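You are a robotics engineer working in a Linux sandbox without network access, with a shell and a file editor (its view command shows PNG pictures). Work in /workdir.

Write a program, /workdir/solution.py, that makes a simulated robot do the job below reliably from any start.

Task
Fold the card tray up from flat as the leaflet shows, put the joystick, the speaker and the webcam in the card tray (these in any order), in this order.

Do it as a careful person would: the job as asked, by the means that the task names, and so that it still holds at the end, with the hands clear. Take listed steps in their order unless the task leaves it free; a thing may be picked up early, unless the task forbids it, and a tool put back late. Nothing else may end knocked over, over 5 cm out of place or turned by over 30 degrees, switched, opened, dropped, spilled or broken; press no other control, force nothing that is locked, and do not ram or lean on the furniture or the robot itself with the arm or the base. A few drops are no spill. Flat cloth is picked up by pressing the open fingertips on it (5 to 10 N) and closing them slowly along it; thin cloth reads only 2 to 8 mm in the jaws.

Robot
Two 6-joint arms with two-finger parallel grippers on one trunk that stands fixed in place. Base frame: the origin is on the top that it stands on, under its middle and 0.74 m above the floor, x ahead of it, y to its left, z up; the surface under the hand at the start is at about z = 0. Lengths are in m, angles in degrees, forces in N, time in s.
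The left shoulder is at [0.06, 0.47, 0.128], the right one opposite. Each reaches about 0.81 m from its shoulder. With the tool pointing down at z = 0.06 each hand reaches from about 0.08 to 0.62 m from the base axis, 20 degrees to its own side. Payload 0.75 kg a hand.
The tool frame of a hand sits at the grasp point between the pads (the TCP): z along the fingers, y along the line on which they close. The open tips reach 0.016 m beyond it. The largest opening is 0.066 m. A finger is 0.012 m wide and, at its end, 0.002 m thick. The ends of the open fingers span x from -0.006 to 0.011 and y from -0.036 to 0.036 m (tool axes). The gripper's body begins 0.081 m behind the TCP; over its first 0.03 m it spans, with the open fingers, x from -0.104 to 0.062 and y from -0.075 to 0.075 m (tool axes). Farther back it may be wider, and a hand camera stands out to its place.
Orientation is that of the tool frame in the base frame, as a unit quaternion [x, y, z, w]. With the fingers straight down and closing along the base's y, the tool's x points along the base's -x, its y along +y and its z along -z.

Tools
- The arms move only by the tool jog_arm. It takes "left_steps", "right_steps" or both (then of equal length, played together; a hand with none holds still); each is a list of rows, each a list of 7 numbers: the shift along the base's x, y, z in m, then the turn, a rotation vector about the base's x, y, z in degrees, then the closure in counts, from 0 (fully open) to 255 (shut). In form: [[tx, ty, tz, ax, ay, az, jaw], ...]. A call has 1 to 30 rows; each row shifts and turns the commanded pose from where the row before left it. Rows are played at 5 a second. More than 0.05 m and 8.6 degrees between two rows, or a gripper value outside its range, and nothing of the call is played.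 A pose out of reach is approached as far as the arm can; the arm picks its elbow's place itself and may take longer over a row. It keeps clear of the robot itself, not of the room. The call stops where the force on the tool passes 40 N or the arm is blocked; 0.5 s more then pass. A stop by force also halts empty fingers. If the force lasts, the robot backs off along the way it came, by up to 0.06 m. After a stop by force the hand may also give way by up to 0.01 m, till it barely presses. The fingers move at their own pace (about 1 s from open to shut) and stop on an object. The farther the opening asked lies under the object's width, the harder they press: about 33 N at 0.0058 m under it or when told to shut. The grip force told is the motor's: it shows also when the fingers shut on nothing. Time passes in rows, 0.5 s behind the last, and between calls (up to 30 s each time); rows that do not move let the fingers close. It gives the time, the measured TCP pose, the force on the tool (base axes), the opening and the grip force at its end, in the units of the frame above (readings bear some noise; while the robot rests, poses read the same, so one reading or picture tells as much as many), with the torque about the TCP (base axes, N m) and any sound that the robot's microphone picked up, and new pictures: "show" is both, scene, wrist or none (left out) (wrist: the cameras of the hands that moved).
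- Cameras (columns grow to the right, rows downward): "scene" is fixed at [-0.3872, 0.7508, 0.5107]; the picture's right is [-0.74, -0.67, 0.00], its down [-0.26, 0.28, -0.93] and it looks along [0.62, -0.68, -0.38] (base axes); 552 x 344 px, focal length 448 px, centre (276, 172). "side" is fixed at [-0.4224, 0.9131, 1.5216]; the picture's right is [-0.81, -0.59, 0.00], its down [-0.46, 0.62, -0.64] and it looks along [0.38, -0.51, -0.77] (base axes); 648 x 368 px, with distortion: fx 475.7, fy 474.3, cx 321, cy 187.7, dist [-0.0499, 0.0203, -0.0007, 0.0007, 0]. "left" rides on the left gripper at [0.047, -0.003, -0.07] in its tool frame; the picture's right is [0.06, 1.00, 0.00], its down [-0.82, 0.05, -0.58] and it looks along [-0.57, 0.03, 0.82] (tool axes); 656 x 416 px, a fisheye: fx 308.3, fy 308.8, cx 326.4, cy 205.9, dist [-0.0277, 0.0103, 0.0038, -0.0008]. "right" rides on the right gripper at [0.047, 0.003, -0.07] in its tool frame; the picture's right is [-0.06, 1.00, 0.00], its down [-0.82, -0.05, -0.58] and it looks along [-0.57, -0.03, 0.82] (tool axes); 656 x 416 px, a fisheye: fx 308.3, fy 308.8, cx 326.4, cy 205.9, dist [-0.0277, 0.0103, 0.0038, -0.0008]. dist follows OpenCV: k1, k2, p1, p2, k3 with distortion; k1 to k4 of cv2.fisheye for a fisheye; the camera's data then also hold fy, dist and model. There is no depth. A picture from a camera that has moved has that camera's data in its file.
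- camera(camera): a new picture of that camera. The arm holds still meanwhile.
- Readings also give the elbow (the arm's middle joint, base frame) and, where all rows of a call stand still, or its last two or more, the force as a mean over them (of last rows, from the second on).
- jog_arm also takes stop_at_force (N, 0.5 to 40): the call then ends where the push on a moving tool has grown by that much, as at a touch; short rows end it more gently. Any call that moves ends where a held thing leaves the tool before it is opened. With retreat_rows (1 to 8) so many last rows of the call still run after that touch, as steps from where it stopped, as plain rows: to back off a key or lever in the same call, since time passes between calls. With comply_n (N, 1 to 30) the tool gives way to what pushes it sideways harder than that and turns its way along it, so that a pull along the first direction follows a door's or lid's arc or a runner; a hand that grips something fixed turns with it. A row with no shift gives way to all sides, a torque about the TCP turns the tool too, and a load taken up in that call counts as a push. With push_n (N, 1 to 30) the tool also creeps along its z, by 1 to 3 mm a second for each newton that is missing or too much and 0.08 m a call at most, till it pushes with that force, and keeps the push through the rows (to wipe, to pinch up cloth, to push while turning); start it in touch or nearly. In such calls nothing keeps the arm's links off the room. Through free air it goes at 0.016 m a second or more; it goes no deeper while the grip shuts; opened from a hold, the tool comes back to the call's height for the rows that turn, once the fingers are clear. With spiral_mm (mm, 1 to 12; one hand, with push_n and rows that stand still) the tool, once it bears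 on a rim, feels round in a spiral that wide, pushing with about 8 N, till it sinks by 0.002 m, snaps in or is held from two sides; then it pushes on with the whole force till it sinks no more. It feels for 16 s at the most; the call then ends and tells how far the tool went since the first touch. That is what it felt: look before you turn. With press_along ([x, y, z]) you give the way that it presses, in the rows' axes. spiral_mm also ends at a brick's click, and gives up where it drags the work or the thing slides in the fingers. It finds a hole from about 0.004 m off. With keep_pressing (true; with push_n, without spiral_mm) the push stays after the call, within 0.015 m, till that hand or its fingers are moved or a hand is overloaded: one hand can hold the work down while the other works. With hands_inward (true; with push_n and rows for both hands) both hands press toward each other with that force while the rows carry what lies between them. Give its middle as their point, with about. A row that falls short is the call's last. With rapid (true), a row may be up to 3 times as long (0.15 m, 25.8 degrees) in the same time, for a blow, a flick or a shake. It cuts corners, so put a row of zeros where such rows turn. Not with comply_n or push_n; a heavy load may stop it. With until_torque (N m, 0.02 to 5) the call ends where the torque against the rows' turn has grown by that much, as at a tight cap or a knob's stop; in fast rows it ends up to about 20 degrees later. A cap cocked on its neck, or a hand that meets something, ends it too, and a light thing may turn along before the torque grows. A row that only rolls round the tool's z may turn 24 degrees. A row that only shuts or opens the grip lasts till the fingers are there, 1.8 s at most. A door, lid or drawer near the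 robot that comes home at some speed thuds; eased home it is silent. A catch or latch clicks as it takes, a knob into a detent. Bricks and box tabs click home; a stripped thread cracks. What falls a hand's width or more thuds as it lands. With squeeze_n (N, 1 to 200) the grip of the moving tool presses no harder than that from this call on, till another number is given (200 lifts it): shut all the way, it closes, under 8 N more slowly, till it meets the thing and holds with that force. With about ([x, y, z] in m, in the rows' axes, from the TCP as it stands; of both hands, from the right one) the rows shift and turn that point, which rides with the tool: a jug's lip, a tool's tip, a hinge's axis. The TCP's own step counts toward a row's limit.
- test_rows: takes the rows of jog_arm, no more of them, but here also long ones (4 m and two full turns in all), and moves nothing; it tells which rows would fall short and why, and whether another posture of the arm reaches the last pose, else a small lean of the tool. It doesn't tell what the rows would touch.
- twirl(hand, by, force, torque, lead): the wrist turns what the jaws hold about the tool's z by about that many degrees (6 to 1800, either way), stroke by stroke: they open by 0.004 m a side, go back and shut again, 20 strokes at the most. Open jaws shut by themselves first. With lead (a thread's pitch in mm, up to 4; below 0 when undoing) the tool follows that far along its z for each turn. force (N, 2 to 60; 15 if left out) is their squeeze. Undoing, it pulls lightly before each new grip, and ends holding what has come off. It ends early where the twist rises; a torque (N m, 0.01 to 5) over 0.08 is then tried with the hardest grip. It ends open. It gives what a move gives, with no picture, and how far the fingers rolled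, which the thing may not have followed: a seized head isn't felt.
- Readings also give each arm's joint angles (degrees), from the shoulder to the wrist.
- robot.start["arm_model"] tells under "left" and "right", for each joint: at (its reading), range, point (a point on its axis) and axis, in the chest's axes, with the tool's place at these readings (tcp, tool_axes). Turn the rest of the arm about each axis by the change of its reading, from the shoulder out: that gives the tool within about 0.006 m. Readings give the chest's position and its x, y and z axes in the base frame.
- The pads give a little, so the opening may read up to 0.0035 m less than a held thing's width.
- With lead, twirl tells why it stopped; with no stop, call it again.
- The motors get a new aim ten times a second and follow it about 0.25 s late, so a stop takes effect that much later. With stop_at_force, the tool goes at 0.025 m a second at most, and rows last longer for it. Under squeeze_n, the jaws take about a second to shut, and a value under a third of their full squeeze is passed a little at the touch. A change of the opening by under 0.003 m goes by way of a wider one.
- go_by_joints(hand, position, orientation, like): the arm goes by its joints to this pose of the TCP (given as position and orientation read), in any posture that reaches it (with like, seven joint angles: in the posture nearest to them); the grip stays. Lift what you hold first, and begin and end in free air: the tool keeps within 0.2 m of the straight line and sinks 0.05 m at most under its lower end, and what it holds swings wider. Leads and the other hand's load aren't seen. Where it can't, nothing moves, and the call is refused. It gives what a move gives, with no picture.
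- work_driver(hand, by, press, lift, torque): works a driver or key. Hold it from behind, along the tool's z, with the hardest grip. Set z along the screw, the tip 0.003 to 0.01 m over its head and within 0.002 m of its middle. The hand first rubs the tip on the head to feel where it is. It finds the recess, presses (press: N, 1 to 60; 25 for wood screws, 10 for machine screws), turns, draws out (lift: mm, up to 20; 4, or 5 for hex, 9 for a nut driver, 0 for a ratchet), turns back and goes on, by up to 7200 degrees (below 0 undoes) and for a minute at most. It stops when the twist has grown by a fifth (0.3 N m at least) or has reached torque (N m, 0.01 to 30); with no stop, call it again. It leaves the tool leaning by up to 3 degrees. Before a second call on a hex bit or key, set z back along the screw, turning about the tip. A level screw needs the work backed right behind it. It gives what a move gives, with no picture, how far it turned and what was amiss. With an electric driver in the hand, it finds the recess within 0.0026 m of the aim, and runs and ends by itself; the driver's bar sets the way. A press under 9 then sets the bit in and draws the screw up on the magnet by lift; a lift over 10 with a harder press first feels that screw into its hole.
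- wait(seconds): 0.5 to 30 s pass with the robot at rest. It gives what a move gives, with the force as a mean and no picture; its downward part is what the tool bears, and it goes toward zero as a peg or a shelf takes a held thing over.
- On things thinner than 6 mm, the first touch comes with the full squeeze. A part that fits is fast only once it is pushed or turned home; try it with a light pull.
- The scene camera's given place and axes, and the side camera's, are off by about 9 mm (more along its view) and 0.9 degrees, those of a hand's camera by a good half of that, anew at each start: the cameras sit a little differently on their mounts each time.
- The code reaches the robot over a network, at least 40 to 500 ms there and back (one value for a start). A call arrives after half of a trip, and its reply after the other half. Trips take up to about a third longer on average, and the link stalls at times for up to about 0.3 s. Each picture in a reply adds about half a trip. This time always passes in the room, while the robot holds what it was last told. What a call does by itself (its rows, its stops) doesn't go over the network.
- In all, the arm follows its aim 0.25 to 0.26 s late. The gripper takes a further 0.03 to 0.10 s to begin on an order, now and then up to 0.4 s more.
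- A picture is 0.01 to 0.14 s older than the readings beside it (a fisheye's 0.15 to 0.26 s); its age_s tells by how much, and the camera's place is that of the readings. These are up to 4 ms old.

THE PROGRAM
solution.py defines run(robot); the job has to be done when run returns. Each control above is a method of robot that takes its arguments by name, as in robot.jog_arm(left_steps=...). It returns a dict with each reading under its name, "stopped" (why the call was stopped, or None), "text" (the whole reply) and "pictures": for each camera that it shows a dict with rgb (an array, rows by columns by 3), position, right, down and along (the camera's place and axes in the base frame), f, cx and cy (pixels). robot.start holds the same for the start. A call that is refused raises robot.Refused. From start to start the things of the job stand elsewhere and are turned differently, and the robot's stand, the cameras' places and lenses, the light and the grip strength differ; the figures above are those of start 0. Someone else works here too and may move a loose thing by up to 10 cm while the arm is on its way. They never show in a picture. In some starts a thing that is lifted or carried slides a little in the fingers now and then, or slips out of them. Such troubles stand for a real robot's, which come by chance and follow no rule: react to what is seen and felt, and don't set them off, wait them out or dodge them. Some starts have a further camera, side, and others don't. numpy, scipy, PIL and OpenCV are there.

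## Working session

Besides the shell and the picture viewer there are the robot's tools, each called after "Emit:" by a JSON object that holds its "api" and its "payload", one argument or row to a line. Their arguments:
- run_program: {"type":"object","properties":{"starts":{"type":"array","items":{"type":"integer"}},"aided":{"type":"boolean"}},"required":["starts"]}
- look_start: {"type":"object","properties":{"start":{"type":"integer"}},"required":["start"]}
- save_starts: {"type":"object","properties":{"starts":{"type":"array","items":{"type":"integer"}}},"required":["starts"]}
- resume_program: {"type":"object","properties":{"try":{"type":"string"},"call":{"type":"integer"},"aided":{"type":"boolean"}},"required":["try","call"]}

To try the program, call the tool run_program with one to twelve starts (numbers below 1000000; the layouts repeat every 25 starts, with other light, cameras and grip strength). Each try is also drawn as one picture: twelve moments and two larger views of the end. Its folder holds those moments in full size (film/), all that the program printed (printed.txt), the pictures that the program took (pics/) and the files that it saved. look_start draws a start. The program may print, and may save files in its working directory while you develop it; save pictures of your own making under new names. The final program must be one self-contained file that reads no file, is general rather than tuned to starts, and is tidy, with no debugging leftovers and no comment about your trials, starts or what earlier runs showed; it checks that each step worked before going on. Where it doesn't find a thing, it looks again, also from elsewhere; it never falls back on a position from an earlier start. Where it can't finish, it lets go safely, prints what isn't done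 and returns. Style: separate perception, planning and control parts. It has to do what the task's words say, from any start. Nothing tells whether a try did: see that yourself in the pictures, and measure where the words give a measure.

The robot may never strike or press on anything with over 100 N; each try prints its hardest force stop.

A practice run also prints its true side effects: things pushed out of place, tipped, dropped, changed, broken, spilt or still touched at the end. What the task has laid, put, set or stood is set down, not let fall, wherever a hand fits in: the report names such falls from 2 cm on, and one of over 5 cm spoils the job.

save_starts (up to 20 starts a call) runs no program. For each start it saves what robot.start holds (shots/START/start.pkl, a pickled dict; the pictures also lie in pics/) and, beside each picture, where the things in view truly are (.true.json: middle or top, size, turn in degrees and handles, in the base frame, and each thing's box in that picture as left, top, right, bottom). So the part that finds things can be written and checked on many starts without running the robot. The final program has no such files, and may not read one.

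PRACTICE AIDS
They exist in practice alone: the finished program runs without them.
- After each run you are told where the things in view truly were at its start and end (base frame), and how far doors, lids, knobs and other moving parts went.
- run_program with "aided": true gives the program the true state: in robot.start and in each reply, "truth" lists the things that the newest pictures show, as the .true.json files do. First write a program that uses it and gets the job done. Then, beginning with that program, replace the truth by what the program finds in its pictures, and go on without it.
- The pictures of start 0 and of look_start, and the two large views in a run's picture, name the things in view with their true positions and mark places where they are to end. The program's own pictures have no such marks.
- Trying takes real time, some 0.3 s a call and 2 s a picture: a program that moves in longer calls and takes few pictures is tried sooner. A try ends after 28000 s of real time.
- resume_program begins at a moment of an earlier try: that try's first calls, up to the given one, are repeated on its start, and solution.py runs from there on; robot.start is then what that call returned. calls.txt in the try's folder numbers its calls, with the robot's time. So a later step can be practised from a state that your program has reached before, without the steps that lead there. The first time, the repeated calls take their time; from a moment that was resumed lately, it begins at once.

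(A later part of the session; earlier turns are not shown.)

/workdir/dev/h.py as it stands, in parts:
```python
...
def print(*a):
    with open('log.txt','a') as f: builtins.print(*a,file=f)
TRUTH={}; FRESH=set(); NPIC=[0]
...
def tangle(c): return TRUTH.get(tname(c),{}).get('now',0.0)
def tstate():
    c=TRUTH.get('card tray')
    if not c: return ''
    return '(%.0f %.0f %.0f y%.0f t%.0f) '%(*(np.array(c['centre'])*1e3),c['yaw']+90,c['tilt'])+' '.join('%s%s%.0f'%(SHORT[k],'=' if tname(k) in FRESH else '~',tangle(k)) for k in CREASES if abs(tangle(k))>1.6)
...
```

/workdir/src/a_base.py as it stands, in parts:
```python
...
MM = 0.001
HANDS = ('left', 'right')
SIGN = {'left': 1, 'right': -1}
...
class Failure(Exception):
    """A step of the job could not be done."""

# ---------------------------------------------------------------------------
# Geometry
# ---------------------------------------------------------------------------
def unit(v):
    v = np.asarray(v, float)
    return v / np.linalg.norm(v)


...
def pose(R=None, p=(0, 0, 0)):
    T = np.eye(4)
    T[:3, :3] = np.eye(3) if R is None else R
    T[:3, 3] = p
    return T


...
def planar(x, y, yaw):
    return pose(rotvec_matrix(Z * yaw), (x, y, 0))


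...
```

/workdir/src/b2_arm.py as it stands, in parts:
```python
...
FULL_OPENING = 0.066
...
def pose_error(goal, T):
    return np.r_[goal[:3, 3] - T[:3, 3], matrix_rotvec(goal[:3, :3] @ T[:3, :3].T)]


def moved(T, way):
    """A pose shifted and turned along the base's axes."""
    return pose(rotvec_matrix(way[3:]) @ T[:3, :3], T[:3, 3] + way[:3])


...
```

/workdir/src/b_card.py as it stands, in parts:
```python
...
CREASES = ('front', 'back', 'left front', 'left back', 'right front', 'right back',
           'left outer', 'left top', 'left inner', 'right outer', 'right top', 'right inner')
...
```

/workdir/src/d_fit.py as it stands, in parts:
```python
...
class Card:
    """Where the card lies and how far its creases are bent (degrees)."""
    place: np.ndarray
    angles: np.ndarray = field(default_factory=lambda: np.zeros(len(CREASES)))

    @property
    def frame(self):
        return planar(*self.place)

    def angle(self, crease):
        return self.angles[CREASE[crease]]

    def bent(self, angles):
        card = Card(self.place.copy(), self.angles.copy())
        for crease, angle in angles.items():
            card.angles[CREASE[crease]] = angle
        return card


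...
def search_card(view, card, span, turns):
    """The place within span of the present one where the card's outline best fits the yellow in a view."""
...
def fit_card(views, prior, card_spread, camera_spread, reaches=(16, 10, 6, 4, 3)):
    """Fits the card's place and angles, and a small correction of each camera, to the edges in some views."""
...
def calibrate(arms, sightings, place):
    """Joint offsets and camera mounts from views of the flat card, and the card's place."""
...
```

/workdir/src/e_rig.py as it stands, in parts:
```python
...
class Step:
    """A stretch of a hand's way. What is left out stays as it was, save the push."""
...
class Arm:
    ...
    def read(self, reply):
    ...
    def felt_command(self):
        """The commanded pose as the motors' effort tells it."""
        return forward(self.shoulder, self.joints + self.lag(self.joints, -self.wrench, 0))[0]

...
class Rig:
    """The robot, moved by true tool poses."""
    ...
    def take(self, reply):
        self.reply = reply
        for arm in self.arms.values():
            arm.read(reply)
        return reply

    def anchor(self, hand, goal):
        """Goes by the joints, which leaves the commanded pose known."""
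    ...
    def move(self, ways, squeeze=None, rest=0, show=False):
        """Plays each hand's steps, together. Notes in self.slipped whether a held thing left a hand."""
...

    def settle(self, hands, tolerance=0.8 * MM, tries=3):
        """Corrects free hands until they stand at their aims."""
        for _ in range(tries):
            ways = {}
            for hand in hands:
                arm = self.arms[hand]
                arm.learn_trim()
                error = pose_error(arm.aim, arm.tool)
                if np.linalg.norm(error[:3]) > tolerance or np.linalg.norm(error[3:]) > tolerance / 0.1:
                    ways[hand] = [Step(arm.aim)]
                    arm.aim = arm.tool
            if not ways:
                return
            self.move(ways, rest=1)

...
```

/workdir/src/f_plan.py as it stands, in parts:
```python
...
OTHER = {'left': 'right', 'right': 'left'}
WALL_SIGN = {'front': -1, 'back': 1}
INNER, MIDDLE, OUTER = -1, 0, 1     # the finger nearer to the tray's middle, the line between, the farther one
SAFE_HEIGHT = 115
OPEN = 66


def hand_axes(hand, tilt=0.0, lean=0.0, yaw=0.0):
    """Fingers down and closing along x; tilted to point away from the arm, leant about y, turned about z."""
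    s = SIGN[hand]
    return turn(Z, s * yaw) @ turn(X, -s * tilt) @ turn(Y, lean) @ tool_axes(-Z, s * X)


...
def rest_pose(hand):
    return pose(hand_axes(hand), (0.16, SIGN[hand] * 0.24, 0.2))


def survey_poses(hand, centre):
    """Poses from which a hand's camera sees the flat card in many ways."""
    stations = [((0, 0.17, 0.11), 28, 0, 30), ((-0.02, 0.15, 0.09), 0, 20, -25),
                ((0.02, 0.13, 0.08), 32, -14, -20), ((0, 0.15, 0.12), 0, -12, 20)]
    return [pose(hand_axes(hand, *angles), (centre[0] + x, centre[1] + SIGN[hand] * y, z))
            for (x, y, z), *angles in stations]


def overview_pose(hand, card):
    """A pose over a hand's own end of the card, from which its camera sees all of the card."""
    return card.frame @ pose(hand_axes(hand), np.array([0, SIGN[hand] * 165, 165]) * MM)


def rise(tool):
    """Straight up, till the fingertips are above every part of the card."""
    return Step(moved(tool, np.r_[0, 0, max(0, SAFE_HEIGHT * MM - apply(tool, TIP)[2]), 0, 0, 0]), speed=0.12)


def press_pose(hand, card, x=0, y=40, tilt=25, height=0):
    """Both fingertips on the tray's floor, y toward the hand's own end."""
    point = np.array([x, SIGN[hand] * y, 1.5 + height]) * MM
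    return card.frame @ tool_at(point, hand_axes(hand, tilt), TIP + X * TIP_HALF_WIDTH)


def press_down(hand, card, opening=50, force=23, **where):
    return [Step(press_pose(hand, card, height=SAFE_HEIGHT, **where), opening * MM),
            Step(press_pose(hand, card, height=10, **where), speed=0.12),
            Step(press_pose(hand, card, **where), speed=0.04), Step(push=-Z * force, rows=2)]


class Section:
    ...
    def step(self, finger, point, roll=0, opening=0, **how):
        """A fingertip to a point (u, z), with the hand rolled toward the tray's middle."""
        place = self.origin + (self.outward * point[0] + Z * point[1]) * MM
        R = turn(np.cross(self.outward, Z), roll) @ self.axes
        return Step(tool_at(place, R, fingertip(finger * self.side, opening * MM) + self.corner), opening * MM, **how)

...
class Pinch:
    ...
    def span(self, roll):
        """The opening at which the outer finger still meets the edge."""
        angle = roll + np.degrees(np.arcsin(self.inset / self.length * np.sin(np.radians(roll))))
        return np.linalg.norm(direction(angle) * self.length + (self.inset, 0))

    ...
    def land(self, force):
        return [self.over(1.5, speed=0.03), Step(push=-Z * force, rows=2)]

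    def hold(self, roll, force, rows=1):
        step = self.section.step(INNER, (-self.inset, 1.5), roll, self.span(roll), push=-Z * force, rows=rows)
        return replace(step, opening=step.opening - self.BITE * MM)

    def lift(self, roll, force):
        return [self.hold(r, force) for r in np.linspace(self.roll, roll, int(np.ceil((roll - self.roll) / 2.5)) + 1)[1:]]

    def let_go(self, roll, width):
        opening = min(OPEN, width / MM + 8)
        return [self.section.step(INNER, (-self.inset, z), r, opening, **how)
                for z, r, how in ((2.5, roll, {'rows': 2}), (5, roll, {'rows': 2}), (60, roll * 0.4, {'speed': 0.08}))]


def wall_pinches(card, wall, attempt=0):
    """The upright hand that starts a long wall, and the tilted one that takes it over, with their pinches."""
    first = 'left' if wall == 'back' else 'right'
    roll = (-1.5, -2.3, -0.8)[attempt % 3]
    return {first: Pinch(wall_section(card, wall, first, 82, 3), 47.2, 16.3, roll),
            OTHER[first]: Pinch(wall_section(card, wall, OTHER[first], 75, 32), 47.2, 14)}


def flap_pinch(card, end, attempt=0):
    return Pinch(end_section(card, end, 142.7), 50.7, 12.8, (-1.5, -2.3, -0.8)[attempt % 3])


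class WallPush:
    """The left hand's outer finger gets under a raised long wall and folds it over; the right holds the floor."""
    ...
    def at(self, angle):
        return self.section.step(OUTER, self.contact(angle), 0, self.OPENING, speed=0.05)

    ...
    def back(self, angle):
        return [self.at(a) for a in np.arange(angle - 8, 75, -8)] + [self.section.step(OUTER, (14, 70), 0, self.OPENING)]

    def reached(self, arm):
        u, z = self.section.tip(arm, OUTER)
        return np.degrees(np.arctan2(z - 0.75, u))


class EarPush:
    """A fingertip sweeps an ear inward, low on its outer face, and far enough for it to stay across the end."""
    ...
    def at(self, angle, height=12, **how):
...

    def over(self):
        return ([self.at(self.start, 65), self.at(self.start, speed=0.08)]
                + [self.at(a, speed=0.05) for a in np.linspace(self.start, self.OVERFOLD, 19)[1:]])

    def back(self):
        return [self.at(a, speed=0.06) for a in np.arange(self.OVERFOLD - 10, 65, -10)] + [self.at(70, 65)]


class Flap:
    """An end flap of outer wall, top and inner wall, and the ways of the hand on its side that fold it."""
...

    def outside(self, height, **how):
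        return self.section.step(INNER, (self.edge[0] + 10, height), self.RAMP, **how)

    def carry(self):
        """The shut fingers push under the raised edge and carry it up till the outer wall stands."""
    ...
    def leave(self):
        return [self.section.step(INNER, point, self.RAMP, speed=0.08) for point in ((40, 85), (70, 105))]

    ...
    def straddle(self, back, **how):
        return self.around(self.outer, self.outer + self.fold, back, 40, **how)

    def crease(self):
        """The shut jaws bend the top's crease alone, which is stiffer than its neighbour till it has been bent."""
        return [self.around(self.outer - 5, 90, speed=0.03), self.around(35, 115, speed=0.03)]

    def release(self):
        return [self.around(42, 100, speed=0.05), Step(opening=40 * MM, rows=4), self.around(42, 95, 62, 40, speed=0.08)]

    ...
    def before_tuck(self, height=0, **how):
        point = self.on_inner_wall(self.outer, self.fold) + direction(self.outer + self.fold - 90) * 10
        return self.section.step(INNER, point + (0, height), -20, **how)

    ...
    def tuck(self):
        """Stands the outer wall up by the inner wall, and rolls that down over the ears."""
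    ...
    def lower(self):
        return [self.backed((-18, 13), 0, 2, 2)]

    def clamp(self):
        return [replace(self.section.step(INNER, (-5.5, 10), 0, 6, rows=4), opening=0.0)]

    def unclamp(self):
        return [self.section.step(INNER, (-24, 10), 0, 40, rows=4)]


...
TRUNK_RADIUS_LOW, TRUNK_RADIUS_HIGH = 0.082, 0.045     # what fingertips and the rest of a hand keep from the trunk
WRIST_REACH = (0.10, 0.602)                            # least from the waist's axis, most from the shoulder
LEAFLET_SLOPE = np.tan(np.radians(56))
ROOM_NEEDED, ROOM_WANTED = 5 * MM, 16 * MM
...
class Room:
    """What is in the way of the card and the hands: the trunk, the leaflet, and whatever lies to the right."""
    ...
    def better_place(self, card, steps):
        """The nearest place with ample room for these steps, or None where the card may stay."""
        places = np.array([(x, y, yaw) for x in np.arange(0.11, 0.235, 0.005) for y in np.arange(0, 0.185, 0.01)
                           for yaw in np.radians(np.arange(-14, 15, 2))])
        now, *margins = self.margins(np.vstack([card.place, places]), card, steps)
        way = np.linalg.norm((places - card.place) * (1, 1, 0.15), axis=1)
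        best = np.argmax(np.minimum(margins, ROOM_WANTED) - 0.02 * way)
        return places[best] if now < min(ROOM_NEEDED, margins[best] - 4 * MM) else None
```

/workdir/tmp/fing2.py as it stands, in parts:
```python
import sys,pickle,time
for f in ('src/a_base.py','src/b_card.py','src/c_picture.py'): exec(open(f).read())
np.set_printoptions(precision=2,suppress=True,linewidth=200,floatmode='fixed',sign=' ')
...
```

```bash
cd /workdir && cat dev/j7.py dev/x8.py; cat dev/x7.py | tail -40; cat tmp/lay.py; cat tmp/stage.py
```

```text
OTHER={'left':'right','right':'left'}
class Job:
    def __init__(s,rig,card): s.rig=rig; s.card=card
    def go(s,h,*st,**k): return s.rig.move({h:list(st)},**k)
    def look(s,h,T,w=None):
        s.go(h,Step(T,w),squeeze=200,rest=2,show=True)
        if T is None and w is None: s.rig.view(h); return
        s.card=look(s.rig,h,s.card)
    def parking(s,h):
        a=s.rig.arms[h]; p=a.aim[:3,3]
        return [Step(rows=1),Step(pose(a.aim[:3,:3],(p[0],p[1],max(p[2],0.09)))),Step(pose(hand_axes(h,10),apply(s.card.frame,(0,SIGN[h]*0.15,0.13))))]
    def park(s,*hs): s.rig.move({h:s.parking(h) for h in hs})
    def H(s,g,x,y,z,tilt): return tool_at(apply(s.card.frame,[x,y,THICKNESS+z]),s.card.frame[:3,:3]@hand_axes(g,tilt),TIP+X*TIP_HALF_WIDTH)
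    def hold(s,g,x,y,tilt,w,force=23):
        H=lambda z:s.H(g,x,y,z,tilt)
        s.go(g,Step(H(0.07),w),Step(H(0.01)),Step(H(0.0),speed=0.04),Step(push=-Z*force,rows=2),squeeze=200)
    def shift(s,g,place):
        s.hold(g,0,0,15,0.06,14); s.card=Card(np.array(place),s.card.angles)
        s.go(g,Step(s.H(g,0,0,0,15),push=-Z*14,speed=0.05)); say(s.rig,'shift',g); s.park(g); s.look(g,None)
    def roll(s,S,L,d,w0,a0,top,down):
        def span(roll):
            t=np.radians(roll)+np.arcsin(d/L*np.sin(np.radians(roll)))
            return np.hypot(d+L*np.cos(t),L*np.sin(t))
        ws=lambda a:span(a)-(L+d-w0)
        return [Step(S.at(-1,-d,1.5,a,ws(a)),(ws(a)-9)*MM,push=down) for a in np.linspace(a0,top,int(np.ceil((top-a0)/2.5))+1)[1:]]
    def letgo(s,S,h,d,top):
        w=min(66,s.rig.arms[h].width*1e3+8)
        return [Step(S.at(-1,-d,2.5,top,w),w*MM,rows=2),Step(S.at(-1,-d,5,top,w),rows=2),Step(S.at(-1,-d,60,top*.4,w),speed=0.08)]
    def lift_wall(s,wall,A,mini,sq):
        rig=s.rig; B=OTHER[A]; sx=-1 if wall=='front' else 1; L=47.2; d=16.3; dB=14; a=rig.arms[A]; b=rig.arms[B]
        sites=lambda:(Site(s.card,(sx*HALF_WIDTH,SIGN[A]*0.082),X*sx,hand_axes(A,3),3),Site(s.card,(sx*HALF_WIDTH,SIGN[B]*0.075),X*sx,hand_axes(B,32),32))
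        SA,SB=sites(); rig.move({A:[Step(SA.at(-1,-d,55,-1.5,66),0.066)],B:[Step(SB.at(-1,-dB,55,0,66),0.066)]},squeeze=200,rest=2,show=True)
        s.card=look(rig,B,s.card); SB=sites()[1]; s.card=look(rig,A,s.card); SA=sites()[0]
        rig.move({A:[Step(SA.at(-1,-d,9,-1.5,66),speed=0.06)],B:[Step(SB.at(-1,-dB,10,0,66),speed=0.06)]},rest=1); rig.settle([A,B],1.2*MM,2)
        down=-Z*18; w0=L+d
        s.go(A,Step(SA.at(-1,-d,1.5,-1.5,66),speed=0.03),Step(push=down,rows=2))
        s.go(A,Step(SA.at(-1,-d,1.5,-1.5,w0),(w0-9)*MM,push=down,rows=3),squeeze=7,rest=3); o='lift wA %.1f g%.0f'%(a.width*1e3,a.grip)
        s.go(A,*s.roll(SA,L,d,w0,-1.5,mini,down),rest=1); o+=' mini %.1f w %.1f'%(tangle(wall),a.width*1e3)
        w1=L+dB
        s.go(B,Step(SB.at(-1,-dB,1.5,0,66),speed=0.03),Step(push=-Z*12,rows=2))
        s.go(B,Step(SB.at(-1,-dB,1.5,0,w1),(w1-9)*MM,push=-Z*12,rows=3),squeeze=sq,rest=3); o+=' wB %.1f g%.0f at %.1f'%(b.width*1e3,b.grip,tangle(wall))
        s.go(A,*s.letgo(SA,A,d,mini),squeeze=200); o+=' alone %.1f'%tangle(wall)
        s.go(B,*s.roll(SB,L,dB,w1,0,28,down),squeeze=sq,rest=8); o+=' top %.1f w %.1f'%(tangle(wall),b.width*1e3)
        s.go(B,*s.letgo(SB,B,dB,28),squeeze=200); print(o,'->',tstate())
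    def long_wall(s,wall,h,A,mini,sq,top,wait):
        rig=s.rig; g=OTHER[h]; sx=-1 if wall=='front' else 1; arm=rig.arms[h]
        for k in range(4):
            if tangle(wall)>11: break
            s.lift_wall(wall,A,mini,sq)
        site=lambda:Site(s.card,(sx*HALF_WIDTH,SIGN[h]*0.04),X*sx,hand_axes(h,32),32)
        def arc(th,overlap=13):
            t=np.radians(th); e=np.array([np.cos(t),np.sin(t)]); n=np.array([np.sin(t),-np.cos(t)]); c=np.array([0,.75])+n*.75
            if th<=90: return np.maximum(c+e*(47.2-3*np.clip((80-th)/30,0,1))-[0,overlap],[-99,3])
            return c+e*(47.2-overlap)
        th=tangle(wall)
        if th<10: raise Failure('no lift')
        u,z=arc(th); s.go(g,Step(s.H(g,-sx*0.014,SIGN[g]*0.05,0.08,42),0.036),squeeze=200); s.look(h,site().at(1,u+8,70,0,45),0.045); S=site()
        s.hold(g,-sx*0.014,SIGN[g]*0.04,42,0.036)
        P=lambda a:Step(S.at(1,*arc(a),0,45),speed=0.05)
        s.go(h,Step(S.at(1,u+8,z,0,45),speed=0.08),*[P(a) for a in np.linspace(th,top,17)],rest=1); say(rig,'over',h)
        aim=top
        for k in range(2):
            p=S.tip(arm,1); now=np.degrees(np.arctan2(p[1]-.75,p[0])); print(' tip %.1f wall %.1f'%(now,tangle(wall)))
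            aim+=top-now; s.go(h,P(aim),rest=1)
        rig.take(rig.robot.wait(seconds=wait)); say(rig,'held',h)
        s.go(h,*[P(a) for a in np.arange(top-8,75,-8)],Step(S.at(1,14,70,0,45))); say(rig,'free',h)
        s.park(h,g)
    def ears(s,h,tops,wait,z=7,w=30):
        rig=s.rig; g=OTHER[h]; sy=SIGN[h]; arm=rig.arms[h]
        s.look(h,pose(s.card.frame[:3,:3]@hand_axes(h,25),apply(s.card.frame,(0,sy*0.15,0.10))),w*MM)
        s.hold(g,0,SIGN[g]*0.04,25,0.05)
        for (wall,sx),top in zip((('back',1),('front',-1)),tops):
            R=s.card.frame[:3,:3]@hand_axes(h,38); side=np.sign(R[:,1]@s.card.frame[:3,0]*sx)
            def P(phi,z=z):
                t=np.radians(phi); e=np.array([-sx*np.sin(t),sy*np.cos(t)]); n=np.array([sx*np.cos(t),sy*np.sin(t)])
                p=np.array([sx*66,sy*93.4])+e*np.interp(phi,[0,60],[42,48])+n*np.interp(phi,[0,90,150],[1,1,2.5])
                return tool_at(apply(s.card.frame,np.r_[p,z+6]*MM),R,fingertip(side,w*MM)-X*TIP_HALF_WIDTH)
            a0=tangle(h+' '+wall)-9
            s.go(h,Step(P(a0,55)),Step(P(a0),speed=0.08))
            for b0,b1 in ((a0,50),(50,top)):
                s.go(h,*[Step(P(a),speed=0.05) for a in np.linspace(b0,b1,10)[1:]]); say(rig,'ear%d'%b1,h)
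            rig.take(rig.robot.wait(seconds=wait))
            s.go(h,*[Step(P(a),speed=0.06) for a in np.arange(top-10,65,-10)],Step(P(70,55))); say(rig,'free',h)
        s.park(h,g)
    def flap(s,h):
        rig=s.rig; g=OTHER[h]; sy=SIGN[h]; arm=rig.arms[h]; L=50.7; d=12.8; w0=L+d; down=-Z*18
        site=lambda y=0.1427:Site(s.card,(0,sy*y),Y*sy,tool_axes(-Z,Y))
        ang=lambda:tangle(h+' top')+tangle(h+' inner')
        for k in range(4):
            if ang()>8: break
            s.look(h,site().at(-1,-d,55,-1.5,66),0.066); S=site()
            s.go(h,Step(S.at(-1,-d,9,-1.5,66),speed=0.06),rest=1); rig.settle([h],1.2*MM,2)
            s.go(h,Step(S.at(-1,-d,1.5,-1.5,66),speed=0.03),Step(push=down,rows=2))
            s.go(h,Step(S.at(-1,-d,1.5,-1.5,w0),(w0-9)*MM,push=down,rows=3),squeeze=7,rest=3); o='flap w %.1f'%(arm.width*1e3)
            s.go(h,*s.roll(S,L,d,w0,-1.5,28,down),rest=8); o+=' top %.1f w %.1f'%(ang(),arm.width*1e3)
            s.go(h,*s.letgo(S,h,d,28),squeeze=200); print(o,tstate())
        s.look(h,site().at(-1,40,70,-20,0),0.0)
        s.hold(g,0,SIGN[g]*0.04,24,0.05)
        S=site(HALF_LENGTH); b=np.radians(ang())
        def run(tag,pts):
            s.go(h,*[Step(S.at(-1,u,z,r,w),w*MM,speed=0.04) for u,z,r,w in pts]); say(rig,tag,h)
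        edge=np.array([51.6+46*np.cos(b),46*np.sin(b)]); R=np.hypot(*edge); a0=np.degrees(np.arctan2(edge[1],edge[0]))
        def A(al):
            t=np.radians(al+a0); r=R-np.interp(al,[0,30,60],[3,2,0])
            return (r*np.cos(t)+3,max(3,r*np.sin(t)-np.interp(al,[0,50,80],[10,14,16])),-28,0)
        def B(be,r=32):
            t=np.radians(90+be+np.degrees(b)*.85)
            return (r*np.cos(t)+2*np.sin(t),47.7+r*np.sin(t)-2*np.cos(t),-28,0)
        run('start',[(108,40,-28,0),(106,3,-28,0),A(0)])
        run('a30',[A(a) for a in range(5,31,5)]); run('a75',[A(a) for a in range(35,76,8)])
        run('b30',[B(a) for a in range(0,31,10)]); run('b75',[B(a) for a in range(40,81,10)])
        s.park(g)
        run('open',[(-32,42,-15,25),(-30,34,-5,46)])
        run('down',[(-26,25,0,38),(-21,19,0,29)])
        run('down2',[(-15,14,0,20),(-11,12,0,14)])
        s.go(h,Step(S.at(-1,-5.5,12,0,6),0.0,rows=4),squeeze=25,rest=2); say(rig,'clamp',h)
        s.go(h,Step(S.at(-1,-15,12,0,26),0.026,rows=4),Step(S.at(-1,-15,80,0,26)),squeeze=200); say(rig,'free',h)
        s.park(h)
def flap2(s,h,b):
    rig=s.rig; g=OTHER[h]; sy=SIGN[h]; arm=rig.arms[h]
    site=lambda y=0.1427:Site(s.card,(0,sy*y),Y*sy,tool_axes(-Z,Y))
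    s.look(h,site().at(-1,40,70,-20,0),0.0); print(s.card.place*[1e3,1e3,57.3])
    s.hold(g,0,SIGN[g]*0.04,24,0.05)
    S=site(HALF_LENGTH); b=np.radians(b)
    def run(tag,pts):
        s.go(h,*[Step(S.at(-1,u,z,r,w),w*MM,speed=0.04,push=S.u*f[0]+Z*f[1]) for u,z,r,w,f in pts]); say(rig,tag+str(S.tip(arm,-1).round()),h)
    edge=np.array([51.6+46*np.cos(b),46*np.sin(b)]); R=np.hypot(*edge); a0=np.degrees(np.arctan2(edge[1],edge[0]))
    def A(al):
        t=np.radians(al+a0); r=R-np.interp(al,[0,10,30,60],[7,8,4,1])
        return (r*np.cos(t)+3,max(2,r*np.sin(t)-np.interp(al,[0,10,50,80],[10,8,14,16])),-28,0,(0,0))
    def back(u,z,roll,gap,f=(0,0)): return (u,z,roll,max(0,(gap-u)/np.cos(np.radians(roll))),f)
    e=lambda a:np.array([np.cos(np.radians(a)),np.sin(np.radians(a))])
    run('start',[(108,40,-28,0,(0,0)),(106,2,-28,0,(0,0)),A(0)])
    run('a90',[A(a) for a in list(range(5,31,5))+list(range(35,76,8))]+[(8,80,-28,0,(0,0)),(-10,80,-28,0,(0,0))])
    rig.take(rig.robot.wait(seconds=2))
    s.go(h,Step(S.at(-1,40,85,-28,0),speed=0.08),Step(S.at(-1,70,105,-28,0),speed=0.08)); s.park(g)
    s.look(h,S.at(0,60,110,-28,0),0.04); S=site(HALF_LENGTH); say(rig,'free',h)
    al=tangle(h+' outer'); ga=al+tangle(h+' top')+tangle(h+' inner'); P=lambda a:45*e(a)+[0,.75]
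    G=lambda p,ga,**k:Step(S.at(0,*p,ga-90,0),**k)
    s.go(h,G(P(al)+62*e(ga),ga),G(P(al)+15*e(ga),ga,speed=0.06),G(P(al),ga,speed=0.04),rest=1); rig.settle([h],1*MM,2); say(rig,'at',h)
    s.go(h,Step(opening=0.0),squeeze=25,rest=6); say(rig,'grip',h)
    for a,c in ((al-5,90),(35,115)):
        s.go(h,G(P(a),c,speed=0.03),rest=1); say(rig,'roll'+str(S.tip(arm,0).round()),h)
    rig.take(rig.robot.wait(seconds=3))
    s.go(h,G(P(42),100,speed=0.05),Step(opening=0.04,rows=4),G(P(42)+62*e(95),95,speed=0.08),squeeze=200); say(rig,'free',h)
    s.look(h,S.at(-1,65,100,-20,0),0.0); S=site(HALF_LENGTH)
    s.hold(g,0,SIGN[g]*0.04,24,0.05)
    al=tangle(h+' outer'); fold=tangle(h+' top')+tangle(h+' inner')
    C=lambda a,f,r:47.7*e(a)+r*e(a+f)+2*e(a+f-90)
    run('p0',[(*(C(al,fold,34)+[10,0]),-20,0,(0,0))])
    run('p75',[(*C(a,fold+10,34),-20,0,(0,0)) for a in np.linspace(al,75,4)])
    run('p88',[back(*C(a,f,r),roll,gap) for a,f,r,roll,gap in((82,fold+15,34,-18,24),(88,80,33,-14,22))])
    run('c0',[back(-30,46,-10,20,(0,-3))])
    run('c1',[back(-28,36,-8,10,(0,-4))]); run('c2',[back(-25,26,-5,3,(0,-4))])
    s.park(g)
    run('c4',[back(-18,13,0,2,(0,-2))])
    s.go(h,Step(S.at(-1,-5.5,10,0,6),0.0,rows=4),squeeze=20,rest=4); say(rig,'clamp',h)
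    s.go(h,Step(opening=0.0),squeeze=200,rest=4); say(rig,'clamp2',h)
    s.go(h,Step(S.at(-1,-24,10,0,40),0.040,rows=4),squeeze=200,rest=3); say(rig,'open',h)
    s.go(h,Step(S.at(-1,-24,80,0,40),speed=0.06)); say(rig,'free',h)
    s.look(h,pose(hand_axes(h,10),apply(s.card.frame,(0,sy*0.06,0.12))),0.066); say(rig,'end',h)
    H=lambda z:tool_at(apply(s.card.frame,(0,sy*0.0925,z)),s.card.frame[:3,:3]@hand_axes(h,0))
    s.go(h,Step(H(0.07),0.04),Step(H(0.049),speed=0.04)); say(rig,'touch',h)
    for f in (10,18,26): s.go(h,Step(push=-Z*f,rows=2),rest=3); say(rig,'press%d'%f,h)
    print(list(rig.reply.keys())); rig.take(rig.robot.wait(seconds=4))
    s.go(h,Step(rows=2),Step(H(0.09))); say(rig,'free',h)
    s.look(h,pose(hand_axes(h,30),apply(s.card.frame,(0,sy*0.12,0.12))),0.066); say(rig,'end',h)
@guarded
def run(robot):
    rig,card=resumed(robot,'022_start12',(0.213,0.128,-0.055)); j=Job(rig,card)
    flap2(j,'right',10)
            s.go(h,*[Step(S.at(-1,u,z,r,w),w*MM,speed=0.04) for u,z,r,w in pts]); say(rig,tag,h)
        edge=np.array([51.6+46*np.cos(b),46*np.sin(b)]); R=np.hypot(*edge); a0=np.degrees(np.arctan2(edge[1],edge[0]))
        def A(al):
            t=np.radians(al+a0); r=R-np.interp(al,[0,30,60],[3,2,0])
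            return (r*np.cos(t)+3,max(3,r*np.sin(t)-np.interp(al,[0,50,80],[10,14,16])),-28,0)
        def B(be,r=32):
            t=np.radians(90+be+np.degrees(b)*.85)
            return (r*np.cos(t)+2*np.sin(t),47.7+r*np.sin(t)-2*np.cos(t),-28,0)
        run('start',[(108,40,-28,0),(106,3,-28,0),A(0)])
        run('a30',[A(a) for a in range(5,31,5)]); run('a75',[A(a) for a in range(35,76,8)])
        run('b30',[B(a) for a in range(0,31,10)]); run('b75',[B(a) for a in range(40,81,10)])
        s.park(g)
        run('open',[(-32,42,-15,25),(-30,34,-5,46)])
        run('down',[(-26,25,0,38),(-21,19,0,29)])
        run('down2',[(-15,14,0,20),(-11,12,0,14)])
        s.go(h,Step(S.at(-1,-5.5,12,0,6),0.0,rows=4),squeeze=25,rest=2); say(rig,'clamp',h)
        s.go(h,Step(S.at(-1,-15,12,0,26),0.026,rows=4),Step(S.at(-1,-15,80,0,26)),squeeze=200); say(rig,'free',h)
        s.park(h)
@guarded
def run(robot):
    rig=Rig(robot); j=Job(rig,survey(rig)); k=START==12
    if START==22:
        import re
        for h in HANDS:
          j.park('left','right'); rig.move({OTHER[h]:[Step(pose(hand_axes(OTHER[h]),(0.25,-SIGN[h]*0.38,0.2)))]})
          for tilt,z in ((3,0),(32,0),(38,10)):
            o='%s tilt %d:'%(h,tilt)
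            for y in np.arange(-0.15,0.151,0.025):
                T=tool_at((0.13,y,z*MM),hand_axes(h,tilt),fingertip(-SIGN[h],0.066)); e=pose_error(T,rig.arms[h].command); e[3:]=np.degrees(e[3:])
                t=robot.test_rows(**{h+'_steps':[e.tolist()+[0]]+[[-0.005,0,0,0,0,0,0]]*28})['text']; m=re.search(r'row (\d+)',t)
                o+=' %d:%s'%(round(y*1e3),130-5*(int(m.group(1))-2) if m else '-')
            print(o)
        print(t[:400]); return
    j.long_wall('back','left','left',2.5,10 if k else 14,147,8)
    j.shift('left',(0.22,0.135,0))
    j.long_wall('front','left','right',2.5,10 if k else 14,145 if k else 150,5)
    j.ears('left',(147,147) if k else (135,155),6)
    j.ears('right',(147,147),6 if k else 3)
    j.flap('right'); j.shift('left',(0.19,0.05,0)); j.flap('left')
    j.look('left',pose(hand_axes('left',10),apply(j.card.frame,(0,0.1,0.14))),0.066); say(rig,'end')
import json,glob,numpy as np
for s in range(25):
    T={}
    for f in glob.glob('/workdir/shots/%d/pics/*.true.json'%s):
        d=json.load(open(f))
        for t in (d if isinstance(d,list) else d.get('things',d)): T[t['name']]=t
    c=T['card tray']; l=T.get('folding leaflet'); k=T.get('kit parts tray')
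    yaw=np.radians(c['yaw']+90); R=np.array([[np.cos(yaw),-np.sin(yaw)],[np.sin(yaw),np.cos(yaw)]]); o=np.array(c['centre'][:2])
    s_='%2d card %4.0f %4.0f %4.0f'%(s,*(o*1e3),c['yaw']+90)
    if l:
        ly=np.radians(l['yaw']+90); n=np.array([np.cos(ly),np.sin(ly)]); foot=np.array(l['centre'][:2])-n*0.0965
        g=[((foot-(o+R@p))@n)*1e3 for p in ((.1132,.093),(.1132,-.093))]
        s_+=' leaf foot %4.0f %4.0f yaw %3.0f gapL %3.0f gapR %3.0f'%(*(foot*1e3),l['yaw']+90,*g)
    p=R.T@(-o); s_+=' pole in card %4.0f %4.0f'%(*(p*1e3),)
    if k:
        ky=np.radians(k['yaw']); K=np.array([[np.cos(ky),-np.sin(ky)],[np.sin(ky),np.cos(ky)]])
        g=np.array([(a*.055,b*.11) for a in np.linspace(-1,1,9) for b in np.linspace(-1,1,17)])@K.T+k['centre'][:2]; q=(g-o)@R
        m=np.abs(q[:,0])<0.07; s_+=' kit %4.0f %4.0f gapY %4.0f'%(*(np.array(k['centre'][:2])*1e3),(-q[m,1].max()-.195)*1e3 if m.any() else 999)
    print(s_, [n for n,t in T.items() if 'centre' in t and np.hypot(t['centre'][0]-.2,t['centre'][1])<.42 and not n.startswith(('card','kit','fold','joy','spea','webc'))])
import sys,json,glob; sys.path.insert(0,'/workdir')
exec(''.join(open('/workdir/src/%s.py'%n).read() for n in 'a_base b_card b2_arm c_picture d_fit e_rig f_plan'.split()))
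L={}
for s in range(25):
    T={}
    for f in glob.glob('/workdir/shots/%d/pics/*.true.json'%s):
        d=json.load(open(f))
        for t in (d if isinstance(d,list) else d.get('things',d)): T[t['name']]=t
    c=T['card tray']; l=T.get('folding leaflet')
    if not l: continue
    ly=np.radians(l['yaw']+90); foot=np.array(l['centre'][:2])-np.array([np.cos(ly),np.sin(ly)])*0.0965
    card=Card(np.array([c['centre'][0]+.004,c['centre'][1],np.radians(c['yaw']+90)]))
    room=Room({h:np.array([.06,SIGN[h]*.47,.128]) for h in HANDS},planar(*foot,ly),card); o='%2d'%s
    for f,a,after in ((wall_extremes,'back',{'back':85,'left back':-10,'right back':-10}),(wall_extremes,'front',{'front':85,'left front':-10,'right front':-10}),(ear_extremes,'left',{'left back':85,'left front':85}),(ear_extremes,'right',{'right back':85,'right front':85}),(flap_extremes,'right',{'right outer':90,'right top':90,'right inner':90}),(flap_extremes,'left',{})):
        st=f(card,a); p=room.better_place(card,st)
        if p is not None: card=Card(p,card.angles); o+=' | %4.0f %4.0f %3.0f'%(*(p*[1e3,1e3,57.3]),)
        else: o+=' |'+' '*14
        o+=' m%3.0f'%(room.margins([card.place],card,f(card,a))[0]*1e3); card=card.bent(after)
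    print(o)
```

```bash
cd /workdir && python3 - <<'E'
import re
s=open('src/f_plan.py').read()
s=s.replace("WRIST_REACH = (0.10, 0.602)","WRIST_REACH = (0.15, 0.602)")
s=s.replace("best = np.argmax(np.minimum(margins, ROOM_WANTED) - 0.02 * way)","best = np.argmax(np.minimum(margins, ROOM_WANTED) - 0.02 * way - 0.01 * np.abs(places[:, 2]))")
s=s.replace('''    @property
    def edge(self):''','''    @property
    def locked(self):
        return self.outer > 82 and self.outer + self.fold > 258

    @property
    def edge(self):''')
s=s.replace('''# ---------------------------------------------------------------------------
# Planning: where the card has to lie for each stage''','''def next_move(card):
    """The next thing to do to the card, in the leaflet's order, and the part to do it to."""
    for wall in ('back', 'front'):
        if card.angle(wall) < WALL_STANDS:
            return 'fold_wall' if card.angle(wall) > WALL_RAISED else 'raise_wall', wall
    for end in ('left', 'right'):
        if min(card.angle(f'{end} {wall}') for wall in WALL_SIGN) < EAR_IN and not Flap(card, end).locked:
            return 'fold_ears', end
    for end in ('right', 'left'):
        flap = Flap(card, end)
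        if flap.locked:
            continue
        if flap.fold > 38:
            return 'tuck_flap', end
        if flap.outer > 25:
            return 'crease_flap', end
        return 'stand_flap' if flap.edge[1] > 5 else 'raise_flap', end
    return None


# ---------------------------------------------------------------------------
# Planning: where the card has to lie for each stage''')
s=s.replace("OPEN = 66\n","OPEN = 66\nWALL_RAISED, WALL_STANDS, EAR_IN = 10, 74, 66      # the least angles that serve the next move\n")
open('src/f_plan.py','w').write(s)
s=open('src/e_rig.py').read()
s=s.replace('''    def settle(self, hands''','''    def wait(self, seconds):
        self.take(self.robot.wait(seconds=seconds))

    def settle(self, hands''')
open('src/e_rig.py','w').write(s)
s=open('src/a_base.py').read()
s=s.replace("import re\n","import re\nfrom collections import Counter\n")
open('src/a_base.py','w').write(s)
E
cat > src/g_job.py <<'E'


# ---------------------------------------------------------------------------
# Control: folding the tray
# ---------------------------------------------------------------------------

FULL_SQUEEZE = 200


def survey(rig):
    """Finds the flat card and calibrates the arms on it."""
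    rig.move({hand: [Step(rest_pose(hand))] for hand in HANDS})
    for hand in HANDS:
        rig.anchor(hand, rest_pose(hand))
    rig.move({hand: [Step(pose(hand_axes(hand), (0.16, SIGN[hand] * 0.19, 0.18)))] for hand in HANDS}, rest=3, show=True)
    views = [rig.view(hand) for hand in HANDS]
    card = search_card(views[0], Card(np.array([0.18, 0.03, 0.0])), 0.16, 45)
    for poses in zip(*(survey_poses(hand, card.place) for hand in HANDS)):
        rig.move({hand: [Step(T)] for hand, T in zip(HANDS, poses)}, rest=3, show=True)
        views += [rig.view(hand) for hand in HANDS]
    sightings = []
    for view in views:
        fit = fit_card([view], card, np.full(15, 1e-6), np.r_[[0.02] * 3, [0.08] * 3], (45, 30, 16, 8, 4, 3))
        if fit.matched > 50:
            sightings.append((view, fit.matches[0]))
    models, place, misfit = calibrate(rig.arms, sightings, card.place)
    for hand, arm in rig.arms.items():
        arm.offsets, arm.mount = models[hand]
        arm.aim = arm.tool
    return Card(place)


class Folder:
    """Looks at the card, makes the next move that the leaflet asks for, and looks again."""
    MOST_TRIES = 8
    EXTREMES = {'raise_wall': wall_extremes, 'fold_wall': wall_extremes, 'fold_ears': ear_extremes,
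                'raise_flap': flap_extremes, 'stand_flap': flap_extremes}

    def __init__(self, rig, card, room):
        self.rig, self.card, self.room = rig, card, room
        self.tries = Counter()

    def fold(self):
        self.inspect()
        while move := next_move(self.card):
            name, part = move
            if self.tries[move] == self.MOST_TRIES:
                raise Failure(f'could not {name.replace("_", " the ")} ({part})')
            try:
                self.make_room(name, part)
                getattr(self, name)(part, self.tries[move])
            except Failure as trouble:
                print(f'{name} {part}: {trouble}')
                self.rig.recover()
            self.tries[move] += 1
            self.inspect()

    def go(self, hand, steps, **how):
        self.rig.move({hand: steps}, **how)

    def park(self, *hands, show=False):
        ways = {hand: [Step(), rise(self.rig.arms[hand].aim), Step(overview_pose(hand, self.card), OPEN * MM)]
                for hand in hands}
        self.rig.move(ways, squeeze=FULL_SQUEEZE, rest=2 * show, show=show)

    def inspect(self):
        self.park(*HANDS, show=True)
        self.card = read_card([self.rig.view(hand) for hand in HANDS], self.card)

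    def sight(self, hand, step=None):
        """Finds the card anew in the picture of a hand near its work, which cancels that arm's errors there."""
        if step:
            self.go(hand, [step], squeeze=FULL_SQUEEZE, rest=2, show=True)
        self.card = refit_card(self.rig.view(hand), self.card)
        return self.card

    def hold_floor(self, hand, **how):
        self.go(hand, press_down(hand, self.card, **how), squeeze=FULL_SQUEEZE)

    def make_room(self, name, part):
        for _ in range(3 if name in self.EXTREMES else 0):
            place = self.room.better_place(self.card, self.EXTREMES[name](self.card, part))
            if place is None:
                return
            self.slide(place)

    def slide(self, place):
        """Drags the card over the table under two fingertips."""
        hand = 'left' if self.card.place[1] + place[1] > 0 else 'right'
        where = dict(y=0, tilt=15)
        self.hold_floor(hand, opening=60, force=14, **where)
        drag = np.r_[unit(place[:2] - self.card.place[:2] + 1e-6) * 6, -14]
        self.card = Card(place, self.card.angles)
        self.go(hand, [Step(push=drag), Step(press_pose(hand, self.card, **where), push=drag, speed=0.05),
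                       Step(push=-Z * 14, rows=2)])
        self.inspect()

    def pinch(self, hand, pinch, force, squeeze):
        self.go(hand, pinch.land(force))
        self.go(hand, [pinch.hold(pinch.roll, force, rows=3)], squeeze=squeeze, rest=3)

    def raise_wall(self, wall, attempt):
        """The upright hand lifts the edge a little; the tilted one, which has room to roll, takes it over."""
        rig = self.rig
        rig.move({hand: [pinch.over(SAFE_HEIGHT), pinch.over(55)]
                  for hand, pinch in wall_pinches(self.card, wall, attempt).items()},
                 squeeze=FULL_SQUEEZE, rest=2, show=True)
        pinches = {hand: wall_pinches(self.sight(hand), wall, attempt)[hand] for hand in wall_pinches(self.card, wall)}
        (starter, first), (taker, second) = pinches.items()
        rig.move({hand: [pinch.over(9.5, speed=0.06)] for hand, pinch in pinches.items()}, rest=1)
        rig.settle(HANDS, 1.2 * MM, 2)
        self.pinch(starter, first, 18, 7)
        self.go(starter, first.lift(2.5, 18), rest=1)
        holds = rig.arms[starter].width > (first.span(0) - 6) * MM
        if holds:
            self.pinch(taker, second, 12, 12)
        self.go(starter, first.let_go(2.5, rig.arms[starter].width), squeeze=FULL_SQUEEZE)
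        if holds:
            self.go(taker, second.lift(28, 18), squeeze=12, rest=8)
            self.go(taker, second.let_go(28, rig.arms[taker].width), squeeze=FULL_SQUEEZE)
            self.card = self.card.bent({wall: 15})

    def fold_wall(self, wall, attempt):
        overfold = 145 + min(attempt, 2) * 4
        push = WallPush(self.sight('left', WallPush(self.card, wall).outside(70)), wall)
        self.hold_floor('right', opening=36, **push.holder)
        self.go('left', push.over(overfold), rest=1)
        aim = overfold
        for _ in range(2):
            aim += np.clip(overfold - push.reached(self.rig.arms['left']), -10, 10)
            self.go('left', [push.at(aim)], rest=1)
        self.rig.wait(6)
        self.go('left', push.back(overfold))
        self.card = self.card.bent({wall: 85})

    def fold_ears(self, end, attempt):
        walls = [wall for wall in WALL_SIGN if self.card.angle(f'{end} {wall}') < EAR_IN + 6]
        self.sight(end, EarPush(self.card, end, walls[0]).above())
        self.hold_floor(OTHER[end])
        for wall in walls:
            push = EarPush(self.card, end, wall)
            self.go(end, push.over())
            self.rig.wait(5)
            self.go(end, push.back())
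            self.card = self.card.bent({f'{end} {wall}': 80})

    def bend_flap(self, end, outer, top, inner):
        self.card = self.card.bent({f'{end} outer': outer, f'{end} top': top, f'{end} inner': inner})

    def raise_flap(self, end, attempt):
        pinch = flap_pinch(self.sight(end, flap_pinch(self.card, end).over(55)), end, attempt)
        self.go(end, [pinch.over(9, speed=0.06)], rest=1)
        self.rig.settle([end], 1.2 * MM, 2)
        self.pinch(end, pinch, 18, 7)
        self.go(end, pinch.lift(28, 18), rest=8)
        self.go(end, pinch.let_go(28, self.rig.arms[end].width), squeeze=FULL_SQUEEZE)
        self.bend_flap(end, 0, 0, 11)

    def stand_flap(self, end, attempt):
        flap = Flap(self.sight(end, Flap(self.card, end).above()), end)
        self.hold_floor(OTHER[end], tilt=24)
        self.go(end, flap.carry())
        self.rig.wait(2)
        self.go(end, flap.leave())
        self.bend_flap(end, 45, flap.top, flap.inner)

    def crease_flap(self, end, attempt):
        flap = Flap(self.sight(end, Flap(self.card, end).straddle(62)), end)
        self.go(end, [flap.straddle(62), flap.straddle(15, speed=0.06), flap.straddle(0, speed=0.04)], rest=1)
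        self.rig.settle([end], 1 * MM, 2)
        self.go(end, [Step(opening=0.0)], squeeze=25, rest=6)
        self.go(end, flap.crease(), rest=1)
        self.rig.wait(3)
        self.go(end, flap.release(), squeeze=FULL_SQUEEZE)
        self.bend_flap(end, 36, 45, flap.inner)

    def tuck_flap(self, end, attempt):
        flap = Flap(self.sight(end, Flap(self.card, end).before_tuck(40)), end)
        self.hold_floor(OTHER[end], tilt=24)
        self.go(end, flap.tuck())
        self.park(OTHER[end])
        self.go(end, flap.lower())
        self.go(end, flap.clamp(), squeeze=20, rest=4)
        self.go(end, [Step()], squeeze=FULL_SQUEEZE, rest=4)
        self.go(end, flap.unclamp(), rest=3)
        self.bend_flap(end, 89.5, 74, 104)
E
python3 - <<'E'
s=open('/workdir/src/f_plan.py').read()
s=s.replace('''    def over(self):
        return ([self.at(self.start, 65), self.at(self.start, speed=0.08)]''','''    def above(self):
        return self.at(self.start, 65)

    def over(self):
        return ([self.above(), self.at(self.start, speed=0.08)]''')
s=s.replace('''    def outside(self, height, **how):
        return self.section.step(INNER, (self.edge[0] + 10''','''    def above(self):
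        return self.section.step(INNER, (87, 70), -20)

    def outside(self, height, **how):
        return self.section.step(INNER, (self.edge[0] + 10''')
open('/workdir/src/f_plan.py','w').write(s)
s=open('/workdir/src/e_rig.py').read()
s=s.replace('''    def wait(self, seconds):''','''    def recover(self):
        """After a move that was cut short: opens the hands, lifts them clear and finds the commanded poses again."""
        for hand, arm in self.arms.items():
            arm.aim, arm.trim = arm.tool, np.zeros(6)
            self.move({hand: [Step(opening=min(FULL_OPENING, arm.width + 0.015), rows=3), rise(arm.aim)]},
                      squeeze=FULL_SQUEEZE)
        for hand, arm in self.arms.items():
            self.anchor(hand, moved(arm.read_pose, np.r_[0, 0, 0.02, 0, 0, 0]))

    def wait(self, seconds):''')
open('/workdir/src/e_rig.py','w').write(s)
E
cat > b.sh <<'E'
#!/bin/bash
cd /workdir; cat src/a_base.py src/b_card.py src/b2_arm.py src/c_picture.py src/d_fit.py src/f_plan.py src/e_rig.py src/g_job.py dev/h.py "$@" > solution.py; python3 -m py_compile solution.py; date
E
git init -q . 2>/dev/null; mv src/f_survey.py dev/old_survey.py
cat > dev/y1.py <<'E'
def with_truth(card): return card.bent({c:tangle(c) for c in CREASES})
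def read_card(views,card):
    return fit_card(views,with_truth(card),np.r_[0.02,0.02,0.1,np.full(12,1e-3)],np.r_[[.001]*3,[.005]*3],(40,25,16,8,4,3)).card
def refit_card(view,card):
    return fit_card([view],with_truth(card),np.r_[0.02,0.02,0.1,np.full(12,1e-3)],np.r_[[.001]*3,[.005]*3],(25,16,8,4,3)).card
def true_leaflet():
    l=TRUTH['folding leaflet']; ly=np.radians(l['yaw']+90)
    return planar(*(np.array(l['centre'][:2])-np.array([np.cos(ly),np.sin(ly)])*0.0965),ly)
def logged(name):
    f=getattr(Folder,name)
    def g(s,*a,**k):
        if name!='inspect': print('%.0f'%s.rig.reply['time'],name,*[x*[1e3,1e3,57.3] if isinstance(x,np.ndarray) else x for x in a],'call',NCALL[0],'v%d'%(NPIC[0]+1))
        r=f(s,*a,**k)
        if name=='inspect': print('    ->',s.card.place*[1e3,1e3,57.3],tstate())
        return r
    setattr(Folder,name,g)
for n in 'inspect slide raise_wall fold_wall fold_ears raise_flap stand_flap crease_flap tuck_flap'.split(): logged(n)
NCALL=[0]; _t2=Rig.take
def t2(s,r): NCALL[0]+=1; return _t2(s,r)
Rig.take=t2
_go=Folder.go
def go(s,hand,steps,**how):
    _go(s,hand,steps,**how); a=s.rig.arms[hand]; e=pose_error(a.tool,a.aim); c=pose_error(a.felt_command(),a.command)
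    with open('moves.txt','a') as f: builtins.print(NCALL[0],'%.0f'%s.rig.reply['time'],hand[0],len(steps),'e',(e[:3]*1e3).round(),'F',a.wrench[:3].round(),'w%.1f g%.0f'%(a.width*1e3,a.grip),'felt',(c[:3]*1e3).round(),tstate(),file=f)
Folder.go=go
E
cat > dev/y2.py <<'E'
@guarded
def run(robot):
    rig=Rig(robot); card=survey(rig)
    j=Folder(rig,card,Room({h:a.shoulder for h,a in rig.arms.items()},true_leaflet(),card)); j.MOST_TRIES=4
    j.fold(); print('folded',rig.reply['time'])
E
sed -i 's/b2_arm c_picture d_fit e_rig f_plan/b2_arm c_picture d_fit e_rig f_plan/' tmp/stage.py; python3 tmp/stage.py; ./b.sh dev/y1.py dev/y2.py
```

```text
 0 |               m  5 |  215  130   0 m 16 |  210   60   0 m 16 |  185   60   0 m 18 |               m 11 |               m 16
 1 |  160   30   0 m 16 |  215  130   0 m 16 |  210   60   0 m 19 |  190   60   0 m 18 |               m 29 |               m 20
 4 |               m  5 |  215  130   2 m 16 |  210   90   0 m -4 |  210  110   0 m 16 |  205  130   0 m 16 |  220  130   0 m 17
 5 |               m  5 |  220  120   0 m 16 |  220   80  -2 m 16 |  190   80   0 m 20 |               m  6 |               m  8
 6 |               m  5 |  205  130  -8 m 16 |  220  120 -10 m 13 |  175  110  -2 m  9 |  160  140   0 m 17 |  205   90   0 m 17
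 7 |  140  120   0 m 18 |  200  140  10 m 14 |  190   90   2 m-14 |  185  120   0 m 17 |  160  140   0 m 17 |  185   60   0 m 16
 8 |               m  5 |  220  120   0 m 16 |  215  100  -2 m -2 |  210  110   0 m 16 |  205  130   0 m 16 |  220  130   0 m 17
 9 |  170  120   0 m 22 |  215  130   0 m 16 |  220  110  -6 m  6 |               m  6 |  160  140   0 m 17 |  220  130   0 m 17
11 |  135  120   0 m 21 |  205  140 -10 m 15 |  180  110 -14 m  2 |  160  100   0 m  1 |  160  140   0 m 17 |  200  140  -4 m 17
12 |               m  5 |  220   80   0 m 16 |               m 13 |  205   80   0 m 19 |               m 11 |               m 21
13 |  135  100   0 m 19 |  195  140   2 m  5 |  190   80   2 m -5 |  175  100   0 m 16 |  175  120   0 m 22 |  185   60   0 m 16
14 |  150  100   0 m 18 |  205  130  -8 m 16 |  180  100 -14 m  7 |  175  100  -2 m 11 |  175  120   0 m 21 |  200   80   0 m 17
15 |  140    0   0 m 51 |  210   10   0 m 19 |               m 10 |               m 17 |               m 37 |               m 37
16 |  170  120   0 m 16 |  220  120   0 m 16 |  220  100   0 m -4 |  200  120   0 m 16 |  160  140   0 m 17 |  220  130   0 m 17
17 |               m  5 |  205  140   8 m 15 |  195   90   0 m-10 |  195  120   0 m 20 |  160  140   0 m 17 |  200   80   0 m 16
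18 |               m  5 |  200  140   2 m  9 |  210   90   6 m -8 |  180  110   0 m 18 |  180  130   0 m 21 |  200   80   0 m 16
19 |               m  5 |  205  110  10 m 16 |  180   70   0 m  2 |  180   90   0 m 23 |               m  6 |  185   60   0 m 16
20 |  165   90   0 m 19 |  215  100   4 m 16 |  215   80   6 m  3 |  215   90   0 m 18 |  210  110   0 m 21 |               m 13
22 |  130   80   0 m 17 |  190  140   2 m  1 |  185   70   4 m  1 |  170   80   0 m 16 |  170  100   0 m 22 |  185   60   0 m 16
24 |               m  5 |  195  100   6 m  2 |  165   70   0 m -3 |  175   90   0 m 19 |  175  110   0 m 17 |  175   40   0 m 22
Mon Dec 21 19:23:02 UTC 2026
```

```bash
cd /workdir && sed -i 's/WRIST_REACH = (0.15, 0.602)/WRIST_REACH = (0.12, 0.602)/' src/f_plan.py && python3 tmp/stage.py | head -8; ./b.sh dev/y1.py dev/y2.py
```

```text
 0 |               m  5 |  210  140   0 m 17 |  210  100   0 m 20 |  190  100   0 m 17 |               m 48 |               m 29
 1 |  160   30   0 m 16 |  210  140   0 m 17 |  215  110   0 m 16 |  195  120   0 m 16 |               m 29 |               m 26
 4 |               m  5 |  200  150   0 m 17 |  220  110   6 m  9 |  220  110   0 m 16 |  205  130   0 m 16 |               m 33
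 5 |               m  5 |  220  120   0 m 16 |               m 12 |  195  120   0 m 19 |               m 29 |               m 26
 6 |               m  5 |  200  150   0 m 16 |  210  130  -6 m 16 |  175  110  -2 m  9 |  160  140   0 m 17 |  190  130   0 m 18
 7 |  140  120   0 m 18 |  195  160  10 m 17 |  170  100   0 m  0 |  185  120   0 m 17 |  160  140   0 m 17 |  180  100   0 m 17
 8 |               m  5 |  220  120   0 m 16 |  215  110   2 m 12 |               m  5 |  205  130   0 m 16 |               m 33
 9 |  170  120   0 m 22 |  200  150   0 m 17 |  220  120  -2 m 18 |  190  120   0 m 19 |  160  140   0 m 17 |  190  130   0 m 18
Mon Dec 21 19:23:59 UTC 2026
```

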